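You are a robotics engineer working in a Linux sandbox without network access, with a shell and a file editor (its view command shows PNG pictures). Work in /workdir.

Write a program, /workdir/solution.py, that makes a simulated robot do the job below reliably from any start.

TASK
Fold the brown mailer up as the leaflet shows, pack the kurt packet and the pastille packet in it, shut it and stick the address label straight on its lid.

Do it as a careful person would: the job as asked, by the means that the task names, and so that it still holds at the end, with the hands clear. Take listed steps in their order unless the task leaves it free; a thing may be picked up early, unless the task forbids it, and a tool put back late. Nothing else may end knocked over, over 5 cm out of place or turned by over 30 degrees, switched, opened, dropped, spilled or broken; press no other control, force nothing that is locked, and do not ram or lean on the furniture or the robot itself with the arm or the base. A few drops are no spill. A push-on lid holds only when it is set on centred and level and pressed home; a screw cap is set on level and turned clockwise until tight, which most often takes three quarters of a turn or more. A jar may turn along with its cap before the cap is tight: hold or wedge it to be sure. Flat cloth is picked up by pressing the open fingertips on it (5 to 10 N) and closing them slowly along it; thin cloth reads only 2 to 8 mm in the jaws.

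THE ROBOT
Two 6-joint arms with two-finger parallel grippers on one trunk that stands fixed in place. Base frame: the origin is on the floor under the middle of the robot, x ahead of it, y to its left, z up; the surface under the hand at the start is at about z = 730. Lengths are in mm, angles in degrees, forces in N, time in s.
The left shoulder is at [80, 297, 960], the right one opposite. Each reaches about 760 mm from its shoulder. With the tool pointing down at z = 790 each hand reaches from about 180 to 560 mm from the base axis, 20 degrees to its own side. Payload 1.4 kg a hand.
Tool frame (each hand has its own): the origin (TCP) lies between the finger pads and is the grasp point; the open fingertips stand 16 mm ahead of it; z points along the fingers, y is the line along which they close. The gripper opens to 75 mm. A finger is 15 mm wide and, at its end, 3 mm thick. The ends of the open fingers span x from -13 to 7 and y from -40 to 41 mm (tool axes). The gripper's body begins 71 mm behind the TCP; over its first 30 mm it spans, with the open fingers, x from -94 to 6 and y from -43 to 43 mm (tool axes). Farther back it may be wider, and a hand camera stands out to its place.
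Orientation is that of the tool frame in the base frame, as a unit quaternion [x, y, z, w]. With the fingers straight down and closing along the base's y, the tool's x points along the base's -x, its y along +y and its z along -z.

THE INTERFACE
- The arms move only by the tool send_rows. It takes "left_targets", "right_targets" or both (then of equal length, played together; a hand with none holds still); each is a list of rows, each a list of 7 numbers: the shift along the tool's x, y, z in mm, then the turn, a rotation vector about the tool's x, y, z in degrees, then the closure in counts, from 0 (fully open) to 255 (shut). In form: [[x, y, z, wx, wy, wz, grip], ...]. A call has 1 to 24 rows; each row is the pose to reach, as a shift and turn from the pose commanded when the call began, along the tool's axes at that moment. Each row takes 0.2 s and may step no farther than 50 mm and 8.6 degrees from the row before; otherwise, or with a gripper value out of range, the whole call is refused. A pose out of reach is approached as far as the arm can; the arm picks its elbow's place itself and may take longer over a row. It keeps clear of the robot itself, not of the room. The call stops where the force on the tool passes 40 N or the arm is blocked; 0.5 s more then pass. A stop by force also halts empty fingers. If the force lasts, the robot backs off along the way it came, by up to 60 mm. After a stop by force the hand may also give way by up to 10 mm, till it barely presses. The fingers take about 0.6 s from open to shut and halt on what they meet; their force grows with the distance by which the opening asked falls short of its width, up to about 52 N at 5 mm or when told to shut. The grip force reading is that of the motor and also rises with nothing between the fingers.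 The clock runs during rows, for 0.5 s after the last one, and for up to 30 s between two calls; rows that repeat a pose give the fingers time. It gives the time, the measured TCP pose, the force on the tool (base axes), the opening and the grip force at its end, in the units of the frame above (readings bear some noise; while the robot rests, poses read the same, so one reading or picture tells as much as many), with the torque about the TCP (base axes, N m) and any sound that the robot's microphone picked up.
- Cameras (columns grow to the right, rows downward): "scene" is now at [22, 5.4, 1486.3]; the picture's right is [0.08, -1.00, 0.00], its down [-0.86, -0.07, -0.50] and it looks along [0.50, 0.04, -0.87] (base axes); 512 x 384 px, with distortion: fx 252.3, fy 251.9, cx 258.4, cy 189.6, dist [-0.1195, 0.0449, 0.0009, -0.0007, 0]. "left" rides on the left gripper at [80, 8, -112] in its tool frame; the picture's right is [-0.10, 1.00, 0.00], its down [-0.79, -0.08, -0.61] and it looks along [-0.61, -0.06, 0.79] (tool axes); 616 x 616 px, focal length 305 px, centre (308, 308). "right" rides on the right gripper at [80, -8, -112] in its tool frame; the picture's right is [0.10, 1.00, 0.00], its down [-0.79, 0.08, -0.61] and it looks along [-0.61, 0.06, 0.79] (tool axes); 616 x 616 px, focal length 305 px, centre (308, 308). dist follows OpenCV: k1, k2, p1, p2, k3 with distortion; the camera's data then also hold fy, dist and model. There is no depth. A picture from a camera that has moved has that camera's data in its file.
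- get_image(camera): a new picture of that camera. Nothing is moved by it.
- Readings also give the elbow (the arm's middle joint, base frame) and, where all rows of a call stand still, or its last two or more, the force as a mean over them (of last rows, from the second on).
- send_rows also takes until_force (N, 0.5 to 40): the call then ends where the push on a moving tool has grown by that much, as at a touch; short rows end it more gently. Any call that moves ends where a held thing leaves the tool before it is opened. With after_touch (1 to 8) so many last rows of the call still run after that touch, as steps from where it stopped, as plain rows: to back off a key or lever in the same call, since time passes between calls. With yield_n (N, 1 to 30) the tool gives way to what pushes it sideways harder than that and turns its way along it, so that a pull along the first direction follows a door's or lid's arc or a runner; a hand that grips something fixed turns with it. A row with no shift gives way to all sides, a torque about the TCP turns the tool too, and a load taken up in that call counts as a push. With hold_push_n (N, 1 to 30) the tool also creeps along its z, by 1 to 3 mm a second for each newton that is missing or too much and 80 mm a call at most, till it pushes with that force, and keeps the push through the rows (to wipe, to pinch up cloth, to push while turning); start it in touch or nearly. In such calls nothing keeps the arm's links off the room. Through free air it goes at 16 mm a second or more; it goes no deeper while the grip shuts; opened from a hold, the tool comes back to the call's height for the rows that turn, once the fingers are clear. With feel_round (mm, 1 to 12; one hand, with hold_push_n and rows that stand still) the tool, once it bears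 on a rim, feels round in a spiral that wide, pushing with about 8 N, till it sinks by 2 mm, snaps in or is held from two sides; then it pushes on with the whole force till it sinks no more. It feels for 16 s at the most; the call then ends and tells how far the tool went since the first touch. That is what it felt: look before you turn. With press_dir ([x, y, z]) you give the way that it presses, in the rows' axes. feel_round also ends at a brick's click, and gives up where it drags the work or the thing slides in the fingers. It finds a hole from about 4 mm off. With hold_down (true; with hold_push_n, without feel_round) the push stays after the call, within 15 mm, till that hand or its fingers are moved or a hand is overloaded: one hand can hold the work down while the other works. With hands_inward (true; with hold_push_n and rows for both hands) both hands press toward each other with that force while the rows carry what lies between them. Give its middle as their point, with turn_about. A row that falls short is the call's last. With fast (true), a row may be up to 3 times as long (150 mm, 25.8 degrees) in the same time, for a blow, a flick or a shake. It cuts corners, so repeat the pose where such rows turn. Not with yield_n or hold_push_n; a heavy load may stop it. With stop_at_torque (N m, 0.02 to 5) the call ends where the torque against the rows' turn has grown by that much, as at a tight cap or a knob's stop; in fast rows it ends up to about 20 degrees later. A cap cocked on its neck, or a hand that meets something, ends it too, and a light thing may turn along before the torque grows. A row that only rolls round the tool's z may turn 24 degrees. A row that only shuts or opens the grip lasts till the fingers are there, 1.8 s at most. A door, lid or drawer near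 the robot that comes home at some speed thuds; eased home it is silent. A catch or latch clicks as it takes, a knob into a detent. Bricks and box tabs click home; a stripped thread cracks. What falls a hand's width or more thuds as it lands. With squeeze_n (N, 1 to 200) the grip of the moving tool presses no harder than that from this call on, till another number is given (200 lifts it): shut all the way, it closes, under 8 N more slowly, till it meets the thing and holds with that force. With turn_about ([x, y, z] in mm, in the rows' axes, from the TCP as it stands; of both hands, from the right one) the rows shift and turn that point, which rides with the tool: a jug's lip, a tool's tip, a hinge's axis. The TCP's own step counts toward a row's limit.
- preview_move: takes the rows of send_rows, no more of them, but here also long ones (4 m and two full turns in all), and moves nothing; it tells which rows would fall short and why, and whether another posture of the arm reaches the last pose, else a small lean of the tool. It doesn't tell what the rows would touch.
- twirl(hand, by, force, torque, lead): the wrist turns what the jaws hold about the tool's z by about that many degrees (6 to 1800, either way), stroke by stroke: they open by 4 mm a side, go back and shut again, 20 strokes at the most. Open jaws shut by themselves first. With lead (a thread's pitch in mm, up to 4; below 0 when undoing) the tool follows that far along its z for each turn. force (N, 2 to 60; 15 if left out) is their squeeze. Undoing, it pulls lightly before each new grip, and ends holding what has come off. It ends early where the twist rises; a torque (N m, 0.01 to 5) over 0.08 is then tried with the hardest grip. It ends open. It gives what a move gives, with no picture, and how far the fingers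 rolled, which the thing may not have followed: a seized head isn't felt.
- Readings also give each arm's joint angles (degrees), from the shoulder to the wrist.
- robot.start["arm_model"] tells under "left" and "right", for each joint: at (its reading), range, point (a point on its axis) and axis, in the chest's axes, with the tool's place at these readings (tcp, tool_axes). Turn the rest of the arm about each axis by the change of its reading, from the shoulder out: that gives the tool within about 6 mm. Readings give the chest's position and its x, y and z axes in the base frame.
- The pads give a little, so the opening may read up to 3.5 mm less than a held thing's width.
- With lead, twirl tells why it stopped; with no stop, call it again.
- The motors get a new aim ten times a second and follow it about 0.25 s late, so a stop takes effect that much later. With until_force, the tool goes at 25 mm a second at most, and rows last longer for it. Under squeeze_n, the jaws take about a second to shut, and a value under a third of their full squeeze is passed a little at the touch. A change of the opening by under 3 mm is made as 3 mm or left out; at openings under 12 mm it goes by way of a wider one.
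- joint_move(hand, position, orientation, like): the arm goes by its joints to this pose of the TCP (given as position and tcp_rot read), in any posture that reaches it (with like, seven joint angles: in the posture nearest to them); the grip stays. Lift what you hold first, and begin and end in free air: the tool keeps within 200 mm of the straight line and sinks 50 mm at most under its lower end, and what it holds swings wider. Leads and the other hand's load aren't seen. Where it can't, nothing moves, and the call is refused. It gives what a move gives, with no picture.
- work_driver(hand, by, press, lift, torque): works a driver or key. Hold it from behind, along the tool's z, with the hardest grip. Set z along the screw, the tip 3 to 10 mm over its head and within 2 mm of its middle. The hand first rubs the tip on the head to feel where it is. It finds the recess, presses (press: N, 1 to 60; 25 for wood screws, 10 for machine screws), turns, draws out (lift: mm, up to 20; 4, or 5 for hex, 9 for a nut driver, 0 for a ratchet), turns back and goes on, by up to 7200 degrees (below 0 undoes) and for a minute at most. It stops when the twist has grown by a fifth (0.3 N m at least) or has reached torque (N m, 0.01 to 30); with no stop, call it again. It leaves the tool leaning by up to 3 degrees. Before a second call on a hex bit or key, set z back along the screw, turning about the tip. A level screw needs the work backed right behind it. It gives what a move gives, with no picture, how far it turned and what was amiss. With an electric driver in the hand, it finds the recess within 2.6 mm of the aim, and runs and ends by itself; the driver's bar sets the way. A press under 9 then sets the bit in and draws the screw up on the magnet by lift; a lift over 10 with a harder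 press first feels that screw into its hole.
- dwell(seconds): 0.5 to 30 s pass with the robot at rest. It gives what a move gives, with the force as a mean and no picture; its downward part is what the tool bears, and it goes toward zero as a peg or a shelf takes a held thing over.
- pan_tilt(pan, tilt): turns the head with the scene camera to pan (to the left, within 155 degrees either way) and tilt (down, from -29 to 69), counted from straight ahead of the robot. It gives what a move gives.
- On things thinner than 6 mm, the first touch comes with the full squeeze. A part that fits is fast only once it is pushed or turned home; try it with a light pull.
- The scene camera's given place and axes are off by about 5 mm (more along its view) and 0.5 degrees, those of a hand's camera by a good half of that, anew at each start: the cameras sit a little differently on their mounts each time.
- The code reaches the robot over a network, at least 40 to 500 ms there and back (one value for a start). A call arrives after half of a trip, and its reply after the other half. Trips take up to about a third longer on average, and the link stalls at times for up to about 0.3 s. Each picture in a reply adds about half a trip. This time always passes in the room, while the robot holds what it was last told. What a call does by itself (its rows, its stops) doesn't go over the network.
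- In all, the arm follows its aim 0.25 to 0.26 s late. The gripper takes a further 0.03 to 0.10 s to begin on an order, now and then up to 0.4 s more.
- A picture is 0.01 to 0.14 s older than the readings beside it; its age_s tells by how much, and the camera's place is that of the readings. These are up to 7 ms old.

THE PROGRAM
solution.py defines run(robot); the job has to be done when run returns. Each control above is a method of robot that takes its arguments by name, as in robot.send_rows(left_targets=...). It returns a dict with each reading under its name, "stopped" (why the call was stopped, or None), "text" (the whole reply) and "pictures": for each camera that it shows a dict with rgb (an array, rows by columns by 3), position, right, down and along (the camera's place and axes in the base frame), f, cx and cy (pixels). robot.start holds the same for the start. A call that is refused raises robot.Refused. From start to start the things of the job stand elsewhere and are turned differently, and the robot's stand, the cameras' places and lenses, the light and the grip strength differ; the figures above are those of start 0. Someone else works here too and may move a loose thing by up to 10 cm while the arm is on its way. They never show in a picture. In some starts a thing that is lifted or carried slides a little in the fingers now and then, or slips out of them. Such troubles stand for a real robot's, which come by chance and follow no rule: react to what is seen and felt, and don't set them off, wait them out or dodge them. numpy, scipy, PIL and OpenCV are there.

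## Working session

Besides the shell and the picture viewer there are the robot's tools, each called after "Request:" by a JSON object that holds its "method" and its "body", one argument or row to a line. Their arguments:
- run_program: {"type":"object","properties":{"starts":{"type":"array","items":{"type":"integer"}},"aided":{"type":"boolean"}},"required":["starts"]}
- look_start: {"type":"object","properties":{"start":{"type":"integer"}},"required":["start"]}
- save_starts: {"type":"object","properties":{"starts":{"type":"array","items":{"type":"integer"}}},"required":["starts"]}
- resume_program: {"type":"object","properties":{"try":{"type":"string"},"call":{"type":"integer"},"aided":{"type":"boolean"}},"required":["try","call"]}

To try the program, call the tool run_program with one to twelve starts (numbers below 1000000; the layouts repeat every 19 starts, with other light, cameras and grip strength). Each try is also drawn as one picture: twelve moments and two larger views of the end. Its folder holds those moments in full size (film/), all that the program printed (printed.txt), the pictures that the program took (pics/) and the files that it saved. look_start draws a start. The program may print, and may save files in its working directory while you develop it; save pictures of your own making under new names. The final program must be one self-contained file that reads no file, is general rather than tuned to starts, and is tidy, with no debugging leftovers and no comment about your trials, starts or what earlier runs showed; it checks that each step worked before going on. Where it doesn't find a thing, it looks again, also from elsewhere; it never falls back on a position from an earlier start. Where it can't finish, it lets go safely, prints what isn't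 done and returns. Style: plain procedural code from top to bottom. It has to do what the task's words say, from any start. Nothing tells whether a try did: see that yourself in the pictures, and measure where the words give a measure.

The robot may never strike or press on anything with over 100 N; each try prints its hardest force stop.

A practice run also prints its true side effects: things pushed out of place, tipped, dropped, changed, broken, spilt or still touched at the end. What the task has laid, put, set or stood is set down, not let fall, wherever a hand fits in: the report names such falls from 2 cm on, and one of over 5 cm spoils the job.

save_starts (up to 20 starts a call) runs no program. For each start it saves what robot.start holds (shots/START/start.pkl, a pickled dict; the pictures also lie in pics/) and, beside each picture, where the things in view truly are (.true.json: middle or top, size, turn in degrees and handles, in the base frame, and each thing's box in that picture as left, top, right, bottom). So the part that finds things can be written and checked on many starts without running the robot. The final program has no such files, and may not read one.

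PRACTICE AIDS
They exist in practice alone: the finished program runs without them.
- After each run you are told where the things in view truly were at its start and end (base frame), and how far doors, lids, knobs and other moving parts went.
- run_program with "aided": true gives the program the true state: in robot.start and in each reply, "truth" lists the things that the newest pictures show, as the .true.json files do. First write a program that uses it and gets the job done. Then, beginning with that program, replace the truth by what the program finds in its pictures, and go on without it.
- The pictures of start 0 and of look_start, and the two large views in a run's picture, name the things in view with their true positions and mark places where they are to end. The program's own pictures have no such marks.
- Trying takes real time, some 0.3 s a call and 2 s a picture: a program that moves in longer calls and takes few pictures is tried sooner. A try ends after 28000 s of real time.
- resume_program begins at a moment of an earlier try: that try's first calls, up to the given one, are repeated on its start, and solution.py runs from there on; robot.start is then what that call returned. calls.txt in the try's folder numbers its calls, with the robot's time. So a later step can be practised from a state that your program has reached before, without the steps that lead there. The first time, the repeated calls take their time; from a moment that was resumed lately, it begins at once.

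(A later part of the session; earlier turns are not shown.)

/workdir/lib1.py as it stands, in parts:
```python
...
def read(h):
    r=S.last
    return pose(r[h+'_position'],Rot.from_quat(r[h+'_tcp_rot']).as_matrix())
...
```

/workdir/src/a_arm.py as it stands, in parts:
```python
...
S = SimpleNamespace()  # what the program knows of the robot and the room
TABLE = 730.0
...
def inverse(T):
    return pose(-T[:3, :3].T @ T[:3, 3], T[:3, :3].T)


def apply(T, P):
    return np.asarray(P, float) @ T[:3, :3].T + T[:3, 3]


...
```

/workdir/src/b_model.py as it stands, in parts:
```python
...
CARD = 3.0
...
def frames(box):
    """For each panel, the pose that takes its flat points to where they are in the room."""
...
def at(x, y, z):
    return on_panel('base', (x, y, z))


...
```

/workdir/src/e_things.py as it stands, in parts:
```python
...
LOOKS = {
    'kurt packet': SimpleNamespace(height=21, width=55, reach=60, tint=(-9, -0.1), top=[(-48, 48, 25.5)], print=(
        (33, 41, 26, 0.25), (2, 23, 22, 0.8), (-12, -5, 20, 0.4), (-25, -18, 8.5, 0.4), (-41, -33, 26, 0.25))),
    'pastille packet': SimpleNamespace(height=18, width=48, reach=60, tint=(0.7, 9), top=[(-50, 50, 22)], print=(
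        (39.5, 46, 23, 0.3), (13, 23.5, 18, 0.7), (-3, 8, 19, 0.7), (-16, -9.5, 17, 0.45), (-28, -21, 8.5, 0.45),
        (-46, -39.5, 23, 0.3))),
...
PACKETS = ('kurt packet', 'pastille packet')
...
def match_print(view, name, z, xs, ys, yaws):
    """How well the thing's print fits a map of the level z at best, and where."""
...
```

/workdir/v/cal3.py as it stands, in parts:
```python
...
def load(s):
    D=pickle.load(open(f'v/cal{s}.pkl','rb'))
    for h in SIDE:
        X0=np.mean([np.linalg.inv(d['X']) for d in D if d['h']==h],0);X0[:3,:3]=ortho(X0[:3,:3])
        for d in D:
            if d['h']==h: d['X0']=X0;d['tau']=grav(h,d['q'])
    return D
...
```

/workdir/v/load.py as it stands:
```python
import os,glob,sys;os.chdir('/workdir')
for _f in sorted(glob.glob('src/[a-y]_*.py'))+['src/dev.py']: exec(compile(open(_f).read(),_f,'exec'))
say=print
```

```bash
cd /workdir; cat src/c_see.py src/d_calib.py src/e_things.py
```

```text
# ---------------------------------------------------------------- pictures

def given_pose(picture):
    U, _, V = np.linalg.svd(np.column_stack([picture[k] for k in ('right', 'down', 'along')]))
    return pose(picture['position'], U @ V)


def camera_pose(view, err=None):
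    err = S.err[view.name] if err is None else err
    if view.name == 'scene':
        return view.given @ nudge(err)
    return tool_pose(view.name, view.q[view.name], err) @ S.mount[view.name] @ nudge(err[12:])


def pixels(view, camera, P):
    """Where points of the room show in the picture."""
    D = (P - camera[:3, 3]) @ camera[:3, :3]
    depth = np.maximum(D[..., 2], 5)
    x, y = D[..., 0] / depth, D[..., 1] / depth
    if view.dist is not None:
        k1, k2, p1, p2, _ = view.dist
        r2 = np.minimum(x * x + y * y, 2)
        grow = 1 + k1 * r2 + k2 * r2 * r2
        x, y = x * grow + 2 * p1 * x * y + p2 * (r2 + 2 * x * x), y * grow + p1 * (r2 + 2 * y * y) + 2 * p2 * x * y
    return np.stack([x, y], -1) * view.focal + view.centre


def sample(image, uv):
    return map_coordinates(image, [uv[..., 1], uv[..., 0]], order=1, mode='constant', cval=np.nan)


def make_view(name, picture, q, openings):
    rgb = picture['rgb']
    soft = cv2.GaussianBlur(rgb.astype(np.float32), (0, 0), 0.5 if name == 'scene' else 0.8) + 4
    view = SimpleNamespace(name=name, rgb=rgb, q=q, given=given_pose(picture), dist=picture.get('dist'),
                           focal=vec(picture['f'], picture.get('fy', picture['f'])),
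                           centre=vec(picture['cx'], picture['cy']) - 0.5,
                           red=np.log(soft[..., 0] / soft[..., 2]), light=np.log(soft.mean(2)))
    hidden, camera = np.zeros(rgb.shape[:2], np.uint8), camera_pose(view)
    for h in SIDE:
        B = balls(h, q[h], openings[h])[:10 if h == name else None]
        if name == 'scene':
            B = np.vstack([B, np.linspace(B[-4], B[-5], 9), np.linspace(B[-4], np.r_[shoulder(h), 50], 9)])
        depth = (B[:, :3] - camera[:3, 3]) @ camera[:3, 2]
        for uv, r, d in zip(pixels(view, camera, B[:, :3]), B[:, 3], depth):
            if d > r:
                cv2.circle(hidden, tuple(np.rint(uv).astype(int).tolist()), int(view.focal[0] * r / d) + 1, 1, -1)
    view.hidden = hidden > 0
    return view


def take_view(name):
    picture, q = get_picture(name), {h: true_joints(h) for h in SIDE}
    if name in SIDE:
        q[name] += plain_joints(name, given_pose(picture) @ inverse(S.mount[name])) - joints(name)
    return make_view(name, picture, q, {h: width(h) for h in SIDE})


def silhouette(view, camera, box, shrink=1):
    mask = np.zeros([n // shrink for n in view.red.shape], np.uint8)
    for T, slab in zip(frames(box).values(), SLABS):
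        uv = (pixels(view, camera, apply(T, slab)) + 0.5) / shrink - 0.5
        for face in np.rint(uv.clip(-4000, 4000) * 16).astype(np.int32):
            cv2.fillPoly(mask, [face], 1, shift=4)
    return mask


def sort_pixels(view, camera, box):
    """Marks each pixel as card (1), not card (-1) or unknown (0), by the colours round the mailer's likely place."""
    grow = 25 if view.name == 'scene' else 91
    inside = silhouette(view, camera, box)
    near = cv2.dilate(inside, np.ones((grow, grow), np.uint8)).astype(bool) & ~view.hidden
    view.kind = np.zeros(view.red.shape, np.float32)
    if near.any():
        near &= view.light > np.percentile(view.light[near], 90) - 1.8
    if min((near & (inside == k)).sum() for k in (0, 1)) < 200:
        return
    low, high = np.percentile(view.red[near & (inside == 0)], 20), np.percentile(view.red[near & (inside == 1)], 65)
    for _ in range(4):
        card = view.red > (low + high) / 2
        low, high = (np.median(np.r_[view.red[near & part], low]) for part in (~card, card))
    if high - low > 0.2:
        dark = view.light < np.median(view.light[near & card]) - np.where(card, 1.6, 0.4)
        view.kind[:] = np.where(card, 1, -1) * ~(view.hidden | dark | (view.red > high + 0.55))


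def find_edges(view, camera, box, reach):
    """Pairs points of the mailer's outline with edges between card and not card, within reach pixels."""
    panel, P = np.tile(EDGE_PANEL, 2), np.vstack([EDGE_POINT, EDGE_POINT + CARD * UP])
    world = placed(box, panel, P)
    uv = pixels(view, camera, world)
    tangent = pixels(view, camera, placed(box, panel, P + np.tile(EDGE_WAY, (2, 1)))) - uv
    normal = tangent[:, ::-1] * [1, -1] / (np.linalg.norm(tangent, axis=1)[:, None] + 1e-9)
    mask = silhouette(view, camera, box).astype(np.float32)
    inside = np.nan_to_num(sample(mask, uv - 2.5 * normal) - sample(mask, uv + 2.5 * normal))
    normal *= np.sign(inside)[:, None]
    outermost = ((uv - np.roll(uv, len(EDGE_PANEL), 0)) * normal).sum(1) >= 0
    keep = (abs(inside) > 0.9) & outermost & (sample(mask, uv + 5 * normal) < 0.1) & ((world - camera[:3, 3]) @ camera[:3, 2] > 30)
    panel, P, uv, normal = panel[keep], P[keep], uv[keep], normal[keep]
    steps = np.arange(-reach - 3, reach + 3.1, 0.5)
    line = uv[:, None] + steps[None, :, None] * normal[:, None]
    red, kind = sample(view.red, line), np.nan_to_num(sample(view.kind, line))
    fall = np.nan_to_num(red[:, 4:-8] - red[:, 8:-4])
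    usable = (kind[:, :-12] > 0.5) & (kind[:, 12:] < -0.5)
    best, i = (fall * usable * (1 - 0.3 * abs(steps[6:-6]) / reach)).argmax(1), np.arange(len(uv))
    found = usable[i, best] & (fall[i, best] > 0.1) & (best > 0) & (best < fall.shape[1] - 1)
    best = best.clip(1, fall.shape[1] - 2)
    a, b, c = (fall[i, best + k] for k in (-1, 0, 1))
    offset = steps[best + 6] + (0.25 * (a - c) / np.minimum(a - 2 * b + c, -1e-6)).clip(-0.5, 0.5)
    return SimpleNamespace(view=view, panel=panel[found], P=P[found], normal=normal[found],
                           uv=(uv + normal * offset[:, None])[found], expected=panel[(kind != 0).all(1) | found])


def misses(edges, camera, box):
    return ((pixels(edges.view, camera, placed(box, edges.panel, edges.P)) - edges.uv) * edges.normal).sum(1)


def fit_mailer(views, box, spread):
    """The mailer's state that suits the pictures best; spread tells how far each free value may be off."""
    cameras, names, start = [camera_pose(v) for v in views], list(spread), dict(box)
    for view, camera in zip(views, cameras):
        sort_pixels(view, camera, box)
    shrinks = [1 if v.name == 'scene' else 3 for v in views]
    kinds = [cv2.resize(v.kind[:v.kind.shape[0] // k * k, :v.kind.shape[1] // k * k], None, fx=1 / k, fy=1 / k,
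                        interpolation=cv2.INTER_AREA) for v, k in zip(views, shrinks)]

    def overlap(trial):
        cover = sum(kind[silhouette(v, c, trial, k) > 0].sum() for v, c, k, kind in zip(views, cameras, shrinks, kinds))
        return cover - 6 * sum(((trial[n] - start[n]) / spread[n]) ** 2 for n in names)

    for scale in (2.0, 1.0, 0.4):
        for n in names:
            if spread[n] * scale > 1.5:
                box = max(({**box, n: box[n] + d} for d in np.linspace(-1, 1, 9) * spread[n] * scale), key=overlap)
    for reach in (7, 4, 3):
        found = [find_edges(v, c, box, reach) for v, c in zip(views, cameras)]

        def residuals(x):
            trial = {**box, **dict(zip(names, x))}
            return np.concatenate([misses(e, c, trial) for e, c in zip(found, cameras)]
                                  + [[0.5 * (trial[n] - start[n]) / spread[n] for n in names]])

        fit = least_squares(residuals, [box[n] for n in names], loss='cauchy', f_scale=reach / 3, max_nfev=15)
        box = {**box, **dict(zip(names, fit.x))}
    doubt = np.sqrt(np.diag(np.linalg.inv(fit.jac.T @ fit.jac + 1e-9 * np.eye(len(names)))))
    share = sum(len(e.panel) for e in found) / max(30, sum(len(e.expected) for e in found))
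    return box, dict(zip(names, doubt)), share


# ---------------------------------------------------------------- finding the blank, calibrating on it

ARM_SPREAD = np.repeat([3.0, 3.0, 2.0, 10.0, 0.3, 2.7], 3)
SCENE_SPREAD = np.repeat([0.5, 5.0], 3)
FINGER_ENDS = np.array([(5.8, 39.4, 16), (5.8, -39.4, 16)])


def flat_blank(x, y, yaw):
    return {**{name: 0.0 for name in PANELS}, 'x': x, 'y': y, 'yaw': yaw}


def from_above(view, image, z, xs, ys):
    """The image as a map of the level z, rows along x and columns along y; NaN where it can't be seen."""
    X, Y = np.meshgrid(xs, ys, indexing='ij')
    uv = pixels(view, camera_pose(view), np.stack([X, Y, 0 * X + z], -1))
    return sample(np.where(view.hidden, np.nan, image), uv)


def find_blank(view):
    """Slides and turns the blank's shape over the brown parts of the table; None if it fits nowhere."""
    cell, half = 5.0, 70
    xs, ys = np.arange(-100, 1050, cell), np.arange(-800, 800, cell)
    red = from_above(view, view.red, TABLE + CARD, xs, ys)
    bare = np.nanpercentile(red[(xs > 270) & (xs < 680)][:, abs(ys) < 450], 30)
    brown = np.nan_to_num(np.where(np.isnan(red), np.nan, np.where(red > bare + 0.28, 1, -1))).astype(np.float32)
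    best = (0.55, None)
    for yaw in np.arange(-180, 180, 4.0):
        shape = np.zeros((2 * half + 1,) * 2, np.uint8)
        for slab in SLABS:
            cv2.fillPoly(shape, [np.rint((slab[0] @ rz(yaw).T)[:, 1::-1] / cell + half).astype(np.int32)], 1)
        rim = cv2.dilate(shape, np.ones((9, 9), np.uint8)) - shape
        score = cv2.matchTemplate(brown, (shape / shape.sum() - rim / rim.sum()).astype(np.float32) / 2, cv2.TM_CCORR)
        i, j = np.unravel_index(score.argmax(), score.shape)
        if score[i, j] > best[0]:
            best = (score[i, j], flat_blank(xs[i + half], ys[j + half], yaw))
    return best[1] and fit_mailer([view], best[1], {'x': 6, 'y': 6, 'yaw': 3})[0]


def align_camera(view, box):
    """The edges of the flat blank in a picture whose camera may be several degrees off."""
    camera, pivot = camera_pose(view), tool_pose(view.name, view.q[view.name])[:3, 3]
    sort_pixels(view, camera, box)
    kind = np.pad(cv2.GaussianBlur(view.kind, (0, 0), 3), 1)
    panel, P, out = EDGE_PANEL[::3], EDGE_POINT[::3], np.cross(EDGE_WAY[::3], UP) * 5
    turns = np.array(np.meshgrid(*[np.arange(-7.5, 8, 1.25)] * 3)).reshape(3, -1).T
    Rs = Rot.from_rotvec(turns, degrees=True).as_matrix()
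    sides = []
    for s in (1, -1):
        uv = pixels(view, camera, (placed(box, panel, P + s * out) - pivot) @ Rs + pivot)
        u, v = np.moveaxis(np.rint(uv).clip(-1, len(view.kind)).astype(int) + 1, -1, 0)
        sides.append(kind[v, u])
    score = np.minimum(np.maximum(*sides), -np.minimum(*sides)).clip(0).sum(1)
    camera = nudge(np.r_[turns[score.argmax()], 0, 0, 0], pivot) @ camera
    for reach in (14, 8, 4):
        edges = find_edges(view, camera, box, reach)
        fit = least_squares(lambda x: np.r_[misses(edges, nudge(x, pivot) @ camera, box), x * 0.08], np.zeros(6),
                            loss='cauchy', f_scale=reach / 6, max_nfev=12)
        camera = nudge(fit.x, pivot) @ camera
    return edges


def finger_ends(views):
    """Where the ends of the open fingers show in a hand's pictures: the tops of two dark wedges."""
    found = []
    for u, v in np.rint(pixels(views[0], S.mount[views[0].name], FINGER_ENDS)).astype(int):
        patch = np.exp(np.max([view.light[v - 24:v + 24, u - 24:u + 24] for view in views], 0))
        patch = cv2.resize(patch, None, fx=4, fy=4, interpolation=cv2.INTER_CUBIC)
        dark = patch < (np.percentile(patch[-40:], 10) + np.percentile(patch[:60], 30)) / 2
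        _, labels, stats, _ = cv2.connectedComponentsWithStats(dark.astype(np.uint8))
        rows, columns = np.nonzero(labels == 1 + stats[1:, 4].argmax())
        found.append((u - 24.5 + (columns[rows <= rows.min() + 4].mean() + 0.5) / 4, v - 24.5 + rows.min() / 4))
    return np.array(found)


def calibrate(views, box):
    """Finds the errors of both arms and of the three cameras from pictures of the flat blank."""
    ends = {h: finger_ends([v for v in views if v.name == h]) for h in SIDE}
    lenses = {v.name: v for v in views}
    spread = np.r_[ARM_SPREAD, ARM_SPREAD, SCENE_SPREAD]
    x = np.r_[S.err['left'], S.err['right'], S.err['scene'], [box[n] for n in PLACE]]

    def errors(x):
        return {'left': x[:18], 'right': x[18:36], 'scene': x[36:42]}

    def residuals(x):
        err, base = errors(x), pose([x[42], x[43], TABLE], rz(x[44]))
        parts = [((pixels(e.view, camera_pose(e.view, err[e.view.name]), apply(base, e.P[::4])) - e.uv[::4]) * e.normal[::4]).sum(1)
                 for e in found]
        for h in SIDE:
            miss = (pixels(lenses[h], S.mount[h] @ nudge(err[h][12:]), FINGER_ENDS) - ends[h]).ravel()
            parts.append(2 * miss)
        return np.concatenate(parts + [1.5 * x[:42] / spread])

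    found = [find_edges(v, camera_pose(v), box, 3) if v.name == 'scene' else align_camera(v, box) for v in views]
    for reach in (6, 4):
        x = robust_fit(residuals, x, (50, 10, 3, 1.5, 1) if reach == 6 else (1.5, 1, 1), plain=46 + 4)
        S.err, box = errors(x), flat_blank(*x[42:])
        found = [find_edges(v, camera_pose(v), box, reach) for v in views]
    shares = [(abs(misses(e, camera_pose(e.view), box)) < 2.5).sum() / max(40, len(e.expected)) for e in found]
    return box, shares



def rest(h):
    """The route to a place at the side from which the arm hides nothing of the table."""
    return route(h, (170, 510 * SIDE[h], 985), rz(25 * SIDE[h]) @ DOWN, over=TABLE + 190)


def calibration_poses(h):
    s = SIDE[h]
    x, y = np.clip(at(0, 40, 0)[:2], (380, -110), (450, 110))
    return [(vec(x + dx, y + s * dy, z), lean(s * heading, angle, s * roll)) for dx, dy, z, heading, angle, roll in (
        (-30, 180, 900, 170, 5, 0), (-50, 140, 850, 140, 30, 0), (10, 150, 860, 120, 40, 55), (20, 130, 850, 90, 12, 0),
        (50, 190, 860, 90, 30, -5), (-40, 170, 850, 70, 8, 0), (0, 150, 880, 110, 25, -10))]


def find_and_calibrate():
    fly({h: rest(h) for h in SIDE})
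    for pan in (None, 0, 25, -25):
        if pan is not None:
            heard(S.robot.pan_tilt(pan=pan, tilt=58))
        views = [take_view('scene')]
        S.box = find_blank(views[0])
        if S.box:
            break
    else:
        raise GiveUp('the flat mailer was not found')
    for poses in zip(*map(calibration_poses, SIDE)):
        fly({h: route(h, p, R) + [way(p, R, hold=1)] for h, (p, R) in zip(SIDE, poses)})
        views += [take_view(h) for h in SIDE]
    S.box, shares = calibrate(views, S.box);S.views=views
    say('shares', np.round(shares, 2).tolist())
    if np.median(shares) < 0.5:
        raise GiveUp('the pictures of the mailer do not agree')
    return views[0]


# ---------------------------------------------------------------- the other things on the table

# Seen from above, each is made of bands (from y, to y, half the width); those of its print add up to its darkness.
LOOKS = {
    'kurt packet': SimpleNamespace(height=21, width=55, reach=60, tint=(-9, -0.1), top=[(-48, 48, 25.5)], print=(
        (33, 41, 26, 0.25), (2, 23, 22, 0.8), (-12, -5, 20, 0.4), (-25, -18, 8.5, 0.4), (-41, -33, 26, 0.25))),
    'pastille packet': SimpleNamespace(height=18, width=48, reach=60, tint=(0.7, 9), top=[(-50, 50, 22)], print=(
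        (39.5, 46, 23, 0.3), (13, 23.5, 18, 0.7), (-3, 8, 19, 0.7), (-16, -9.5, 17, 0.45), (-28, -21, 8.5, 0.45),
        (-46, -39.5, 23, 0.3))),
    'label': SimpleNamespace(height=75, reach=102, tint=(-9, 0.3), top=[(-14, 83, 55), (-47, 0, 35)], print=(
        (-18, 95, 65, 1.6), (-18, 50, 38, -1.6), (-40, -20, 26, 0.6), (33, 43, 28, 0.3)))}
PACKETS = ('kurt packet', 'pastille packet')
CELL = 4.0
MAP_X, MAP_Y = np.arange(100, 950, CELL), np.arange(-720, 720, CELL)


def table_colour(view):
    """The bare table's redness and brightness in this picture."""
    xs, ys = np.arange(300, 620, 10.0), np.arange(-480, 540, 10.0)
    red, light = (from_above(view, image, TABLE, xs, ys) for image in (view.red, view.light))
    if np.isfinite(red).sum() < 50:
        red, light = view.red, view.light
    bare = np.nanpercentile(red, 25, method='nearest')
    return bare, np.median(light[abs(red - bare) < 0.15])


def match_print(view, name, z, xs, ys, yaws):
    """How well the thing's print fits a map of the level z at best, and where."""
    looks, cell = LOOKS[name], xs[1] - xs[0]
    light, red = (from_above(view, image, z, xs, ys).astype(np.float32) for image in (view.light, view.red))
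    if np.isfinite(light).sum() < 100:
        return 0.0, None
    light = cv2.GaussianBlur(np.nan_to_num(light - np.nanmedian(light)), (0, 0), 2 / cell)
    red = np.nan_to_num(red - table_colour(view)[0]).astype(np.float32)
    half, best = int(looks.reach / cell), (0.0, None)
    for yaw in yaws:
        x, y = np.tensordot(rz(-yaw)[:2, :2], np.mgrid[-half:half + 1, -half:half + 1] * cell, 1)

        def band(y0, y1, x1):
            return np.prod(np.clip(np.array([x1 - abs(x), y - y0, y1 - y]) / cell + 0.5, 0, 1), 0).astype(np.float32)

        ink = cv2.GaussianBlur(sum(dark * band(*edges) for *edges, dark in looks.print), (0, 0), 2.5 / cell)
        top = (sum(band(*edges) for edges in looks.top) > 0.5).astype(np.float32)
        tint = cv2.matchTemplate(red, ink ** 3 / (ink ** 3).sum(), cv2.TM_CCORR)
        score = np.nan_to_num(cv2.matchTemplate(light, -ink, cv2.TM_CCOEFF_NORMED, mask=top))
        score[(score > 1) | (tint < looks.tint[0]) | (tint > looks.tint[1])] = 0
        i, j = np.unravel_index(score.argmax(), score.shape)
        if score[i, j] > best[0]:
            best = (score[i, j], SimpleNamespace(top=vec(xs[i + half], ys[j + half], z), yaw=yaw))
    return best


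def find_thing(view, name, floor=TABLE, near=None):
    """The middle of the thing's top and its turn; None if it isn't seen."""
    z, reach = floor + LOOKS[name].height, LOOKS[name].reach
    if near is not None:
        xs, ys = (np.arange(-reach - 130, reach + 130, 3.0) + v for v in near[:2])
    else:
        xs, ys = np.arange(180 - reach, 770 + reach, 3.0), np.arange(-680 - reach, 680 + reach, 3.0)
    score, rough = match_print(view, name, z, xs, ys, np.arange(-180, 180, 9.0))
    if score < 0.5:
        return None
    xs, ys = (np.arange(-reach - 8, reach + 8, 1.0) + v for v in rough.top[:2])
    score, exact = match_print(view, name, z, xs, ys, rough.yaw + np.arange(-7, 7.1))
    if exact: exact.score = score
    return exact if score > 0.78 else None


def survey(view):
    """Maps how far each spot is from the feeder and the leaflet, and from anything that isn't bare table."""
    bare_red, bare_light = table_colour(view)
    red, light = (from_above(view, image, TABLE, MAP_X, MAP_Y) for image in (view.red - bare_red, view.light - bare_light))
    X, Y = np.meshgrid(MAP_X, MAP_Y, indexing='ij')
    loose = from_above(view, silhouette(view, camera_pose(view), S.box).astype(float), TABLE, MAP_X, MAP_Y) > 0
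    loose = cv2.dilate(loose.astype(np.uint8), np.ones((7, 7), np.uint8)) > 0
    for name in PACKETS:
        loose |= np.hypot(X - S.things[name].top[0] - 5, Y - S.things[name].top[1] - 3) < 85

    def solid(mask, cells):
        return cv2.morphologyEx((mask & ~loose).astype(np.uint8), cv2.MORPH_OPEN, np.ones((cells, cells), np.uint8))

    not_table = solid(~((abs(red) < 0.25) & (light > -1.4)), 4)
    S.front = np.percentile([MAP_X[np.flatnonzero(column[MAP_X < 330]).max(initial=0)]
                             for column in not_table.T[abs(MAP_Y - 130) < 330]], 70)
    drawings = solid((red > 0.2) & (X > 570) & (Y > -150) & (Y < 520), 3)
    blocked = cv2.dilate(drawings, np.ones((45, 36), np.uint8), anchor=(26, 29))  # the leaflet round its drawings
    label = S.things['label']
    x, y = np.tensordot(rz(-label.yaw)[:2, :2], [X - label.top[0], Y - label.top[1]], 1)
    blocked |= (abs(x) < 61) & (abs(y - 30) < 61) | (abs(x) < 40) & (abs(y) < 52)
    S.clear, S.bare = (cv2.distanceTransform(1 - mask, cv2.DIST_L2, 5) * CELL for mask in (blocked, blocked | not_table))


def on_map(distances, P):
    return map_coordinates(distances, [(P[..., 0] - MAP_X[0]) / CELL, (P[..., 1] - MAP_Y[0]) / CELL], order=1, mode='nearest')
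```

```bash
cd /workdir/runs; for d in 0*; do echo "$d $(stat -c %y $d/solution.py | cut -c9-19) $(stat -c %y $d/film.png 2>/dev/null| cut -c12-19) $(tail -1 $d/calls.txt | cut -d' ' -f1,2) $(ls $d/pics | grep -c png) $(head -1 $d/log.txt 2>/dev/null | cut -c1-8)"; done | column -c 200
```

```text
bash: column: command not found
```

```bash
cd /workdir/runs; for d in 0*; do echo "$d $(stat -c %y $d/solution.py | cut -c12-16) $(stat -c %y $d/film.png 2>/dev/null| cut -c12-16) $(tail -1 $d/calls.txt | cut -d' ' -f1,2) $(ls $d/pics | grep -c png) $(head -1 $d/log.txt 2>/dev/null | cut -c1-1)"; done | paste - - - 
```

```text
002_start0 17:09 00:00 15 13.8 9 	003_start0 17:11 00:00 25 30.4 15 	004_start0 17:17 00:00 78 96.5 3 
005_start0 17:22 00:00 34 58.6 3 	005_start12 17:22 00:00 34 60.0 3 	005_start7 17:22 00:00 34 51.2 3 
007_start10 17:33 00:00 29 39.9 13  	007_start29 17:33 00:00 29 39.5 13  	007_start48 17:33 00:00 29 39.5 13  
007_start67 17:33 00:00 29 36.9 13  	008_start23 17:38 00:00 30 45.4 10 /	008_start4 17:38 00:00 30 49.3 10 /
008_start42 17:38 00:00 30 46.9 10 /	009_start12 17:43 00:00 27 40.6 9 O	009_start4 17:43 00:00 26 36.0 10 t
010_start12 17:52 00:00 21 36.3 3 O	010_start23 17:52 00:00 16 24.3 5 t	010_start31 17:52 00:00 21 32.4 3 O
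010_start4 17:52 00:00 16 25.2 5 t	011_start1 17:57 00:00 13 26.7 3 t	011_start19 17:57 00:00 11 22.5 3 t
012_start12 18:01 00:00 13 25.2 3 t	012_start31 18:01 00:00 11 19.8 3 t	013_start12 18:06 00:00 13 25.5 3 t
013_start31 18:06 00:00 9 19.6 3 t	013_start50 18:06 00:00 12 20.1 3 t	014_start16 18:19 00:00 84 122.5 44 
014_start35 18:19 00:00 84 120.4 44 T	014_start54 18:19 00:00 84 140.2 44 O	015_start16 18:39 00:00 23 47.4 5 [
015_start35 18:39 00:00 23 51.3 5 [	015_start54 18:39 00:00 23 57.0 5 [	016_start54 18:44 00:00 111 203.9 5 R
017_start54 18:56 00:00 39 81.5 9 R	018_start54 18:59 00:00 40 83.9 1 R	019_start16 19:03 00:00 48 92.3 3 
019_start4 19:03 00:00 48 86.9 3 	020_start54 19:07 00:00 74 137.0 2 R	021_start21 19:27 00:00 23 19.9 18 s
021_start22 19:28 00:00 23 20.1 18 s	021_start24 19:28 00:00 23 19.5 18 s	021_start26 19:27 00:00 23 19.3 18 s
021_start27 19:27 00:00 23 19.5 18 s	021_start28 19:28 00:00 23 28.0 18 s	021_start29 19:27 00:00 23 24.0 18 s
021_start37 19:28 00:00 23 24.3 18 s	022_start22 19:42 00:00 95 119.6 45 s	022_start29 19:42 00:00 100 146.4 48 s
022_start37 19:42 00:00 100 145.8 49 s	023_start117 19:55 00:00 2 2.4 4 	023_start60 19:55 00:00 2 2.5 4 
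023_start79 19:55 00:00 2 2.5 4 	023_start98 19:55 00:00 2 2.4 4 	024_start29 19:57 00:00 72 108.2 2 R
025_start117 20:03 00:00 27 39.8 19 s	025_start60 20:03 00:00 32 36.5 19 s	025_start98 20:03 00:00 25 32.0 18 s
026_start29 20:07 00:00 77 115.2 4 R	027_start61 20:13 00:00 82 137.5 26 s	028_start68 20:21 00:00 24 27.4 18 s
028_start80 20:21 00:00 56 79.5 22 s	029_start41 20:33 00:00 68 99.3 33 s	029_start56 20:33 00:00 32 50.0 20 s
030_start41 20:41 00:00 90 139.2 0 R	031_start24 20:54 00:00 69 114.4 32 s	031_start29 20:54 00:00 55 96.5 32 s
031_start56 20:53 00:00 61 101.9 31 s	032_start41 21:02 00:00 100 151.2 0 R	033_start41 21:15 00:00 55 84.1 3 R
034_start41 21:18 00:00 75 116.5 6 R	035_start41 21:22 00:00 77 125.8 3 R	036_start41 21:30 00:00 86 140.3 3 R
037_start41 21:39 00:00 95 154.4 4 R	038_start41 21:42 00:00 142 229.7 10 R	039_start41 22:01 00:00 175 273.9 7 R
040_start24 22:13 00:00 100 167.4 43 s	040_start41 22:13 00:00 63 101.4 35 s	040_start56 22:13 00:00 69 120.3 35 s
041_start24 22:32 00:00 100 166.0 43 s	041_start29 22:32 00:00 105 195.6 46 s	041_start41 22:32 00:00 58 96.2 32 s
041_start56 22:32 00:00 103 174.5 46 s	042_start24 22:44 00:00 177 297.2 18 R	043_start24 23:02 00:00 145 250.2 0 R
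044_start56 23:10 00:00 111 159.9 9 R	045_start24 23:22 00:00 175 299.5 18 R	046_start24 23:36 00:00 173 298.1 3 R
047_start56 23:50 00:00 189 323.6 30 R	048_start56 00:10 00:00 117 193.5 15 R	049_start24 00:23 00:00 174 301.6 3 R
050_start41 00:29 00:00 68 94.9 0 R	051_start29 00:35 00:00 116 213.8 49 s	051_start41 00:35 00:00 166 293.4 60 s
051_start56 00:35 00:00 181 313.3 64 s	052_start56 00:53 00:00 191 328.4 3 R	053_start56 01:13 00:00 183 326.0 0 R
054_start29 01:21 00:00 138 254.6 55 s	054_start41 01:21 00:00 191 322.8 69 s	054_start56 01:21 00:00 174 291.4 64 s
055_start56 01:41 00:00 175 291.6 3 R	056_start56 01:58 00:00 175 293.5 3 R	057_start56 02:03 00:00 198 332.0 6 R
058_start56 02:38 00:00 245 427.7 20 R	059_start56 03:00 00:00 223 371.0 14 R	060_start56 03:21 00:00 270 465.2 21 R
061_start56 03:50 00:00 225 406.1 3 R	062_start56 04:04 00:00 322 517.5 39 R	ls: cannot access '030_start41/pics': No such file or directory
ls: cannot access '032_start41/pics': No such file or directory
ls: cannot access '043_start24/pics': No such file or directory
ls: cannot access '050_start41/pics': No such file or directory
ls: cannot access '053_start56/pics': No such file or directory
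```

```bash
cd /workdir; ls runs/060_start56/*.pkl runs/062_start56/*.pkl; cat > v/inbox.py <<'E'
exec(open('v/load.py').read())
import pickle
f=sys.argv[1]
views,S.err,S.mount,S.box,t,spread=pickle.load(open(f,'rb'))
def full(v):
    soft = cv2.GaussianBlur(v.rgb.astype(np.float32), (0, 0), 0.5 if v.name == 'scene' else 0.8) + 4
    v.red=np.log(soft[..., 0] / soft[..., 2]);v.light=np.log(soft.mean(2));return v
for v in map(full,views):
    for name,x in zip(PACKETS,(-29,33)):
        z=TABLE+CARD+LOOKS[name].height;xs,ys=(np.arange(-100,100,1.5)+c for c in at(x,5,0)[:2])
        s,f=match_print(v,name,z,xs,ys,S.box['yaw']+np.r_[-12:13:3,168:193:3])
        print(v.name,name,'%.2f'%s,f and (apply(inverse(frames(S.box)['base']),f.top),f.yaw))
cv2.imwrite('/tmp/m.png',np.hstack([cv2.resize(views[0].rgb[110:230,200:320],(616,616),interpolation=cv2.INTER_CUBIC),views[1].rgb[::-1,::-1],views[2].rgb[::-1,::-1]])[::1,::1,::-1])
E
python3 v/inbox.py runs/060_start56/look16.pkl
```

```text
runs/060_start56/look14.pkl
runs/060_start56/look15.pkl
runs/060_start56/look16.pkl
runs/060_start56/look17.pkl
runs/060_start56/look18.pkl
runs/062_start56/look17.pkl
runs/062_start56/look18.pkl
scene kurt packet 0.00 None
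scene pastille packet 0.51 (array([ 36.5, -24.6,  21. ]), np.float64(-92.02158376853365))
left kurt packet 0.72 (array([-28.,   4.,  24.]), np.float64(-92.02158376853365))
left pastille packet 0.51 (array([ 37.9, -29.1,  21. ]), np.float64(90.97841623146635))
right kurt packet 0.00 None
right pastille packet 0.53 (array([39.2, 44.4, 21. ]), np.float64(-77.02158376853365))
```

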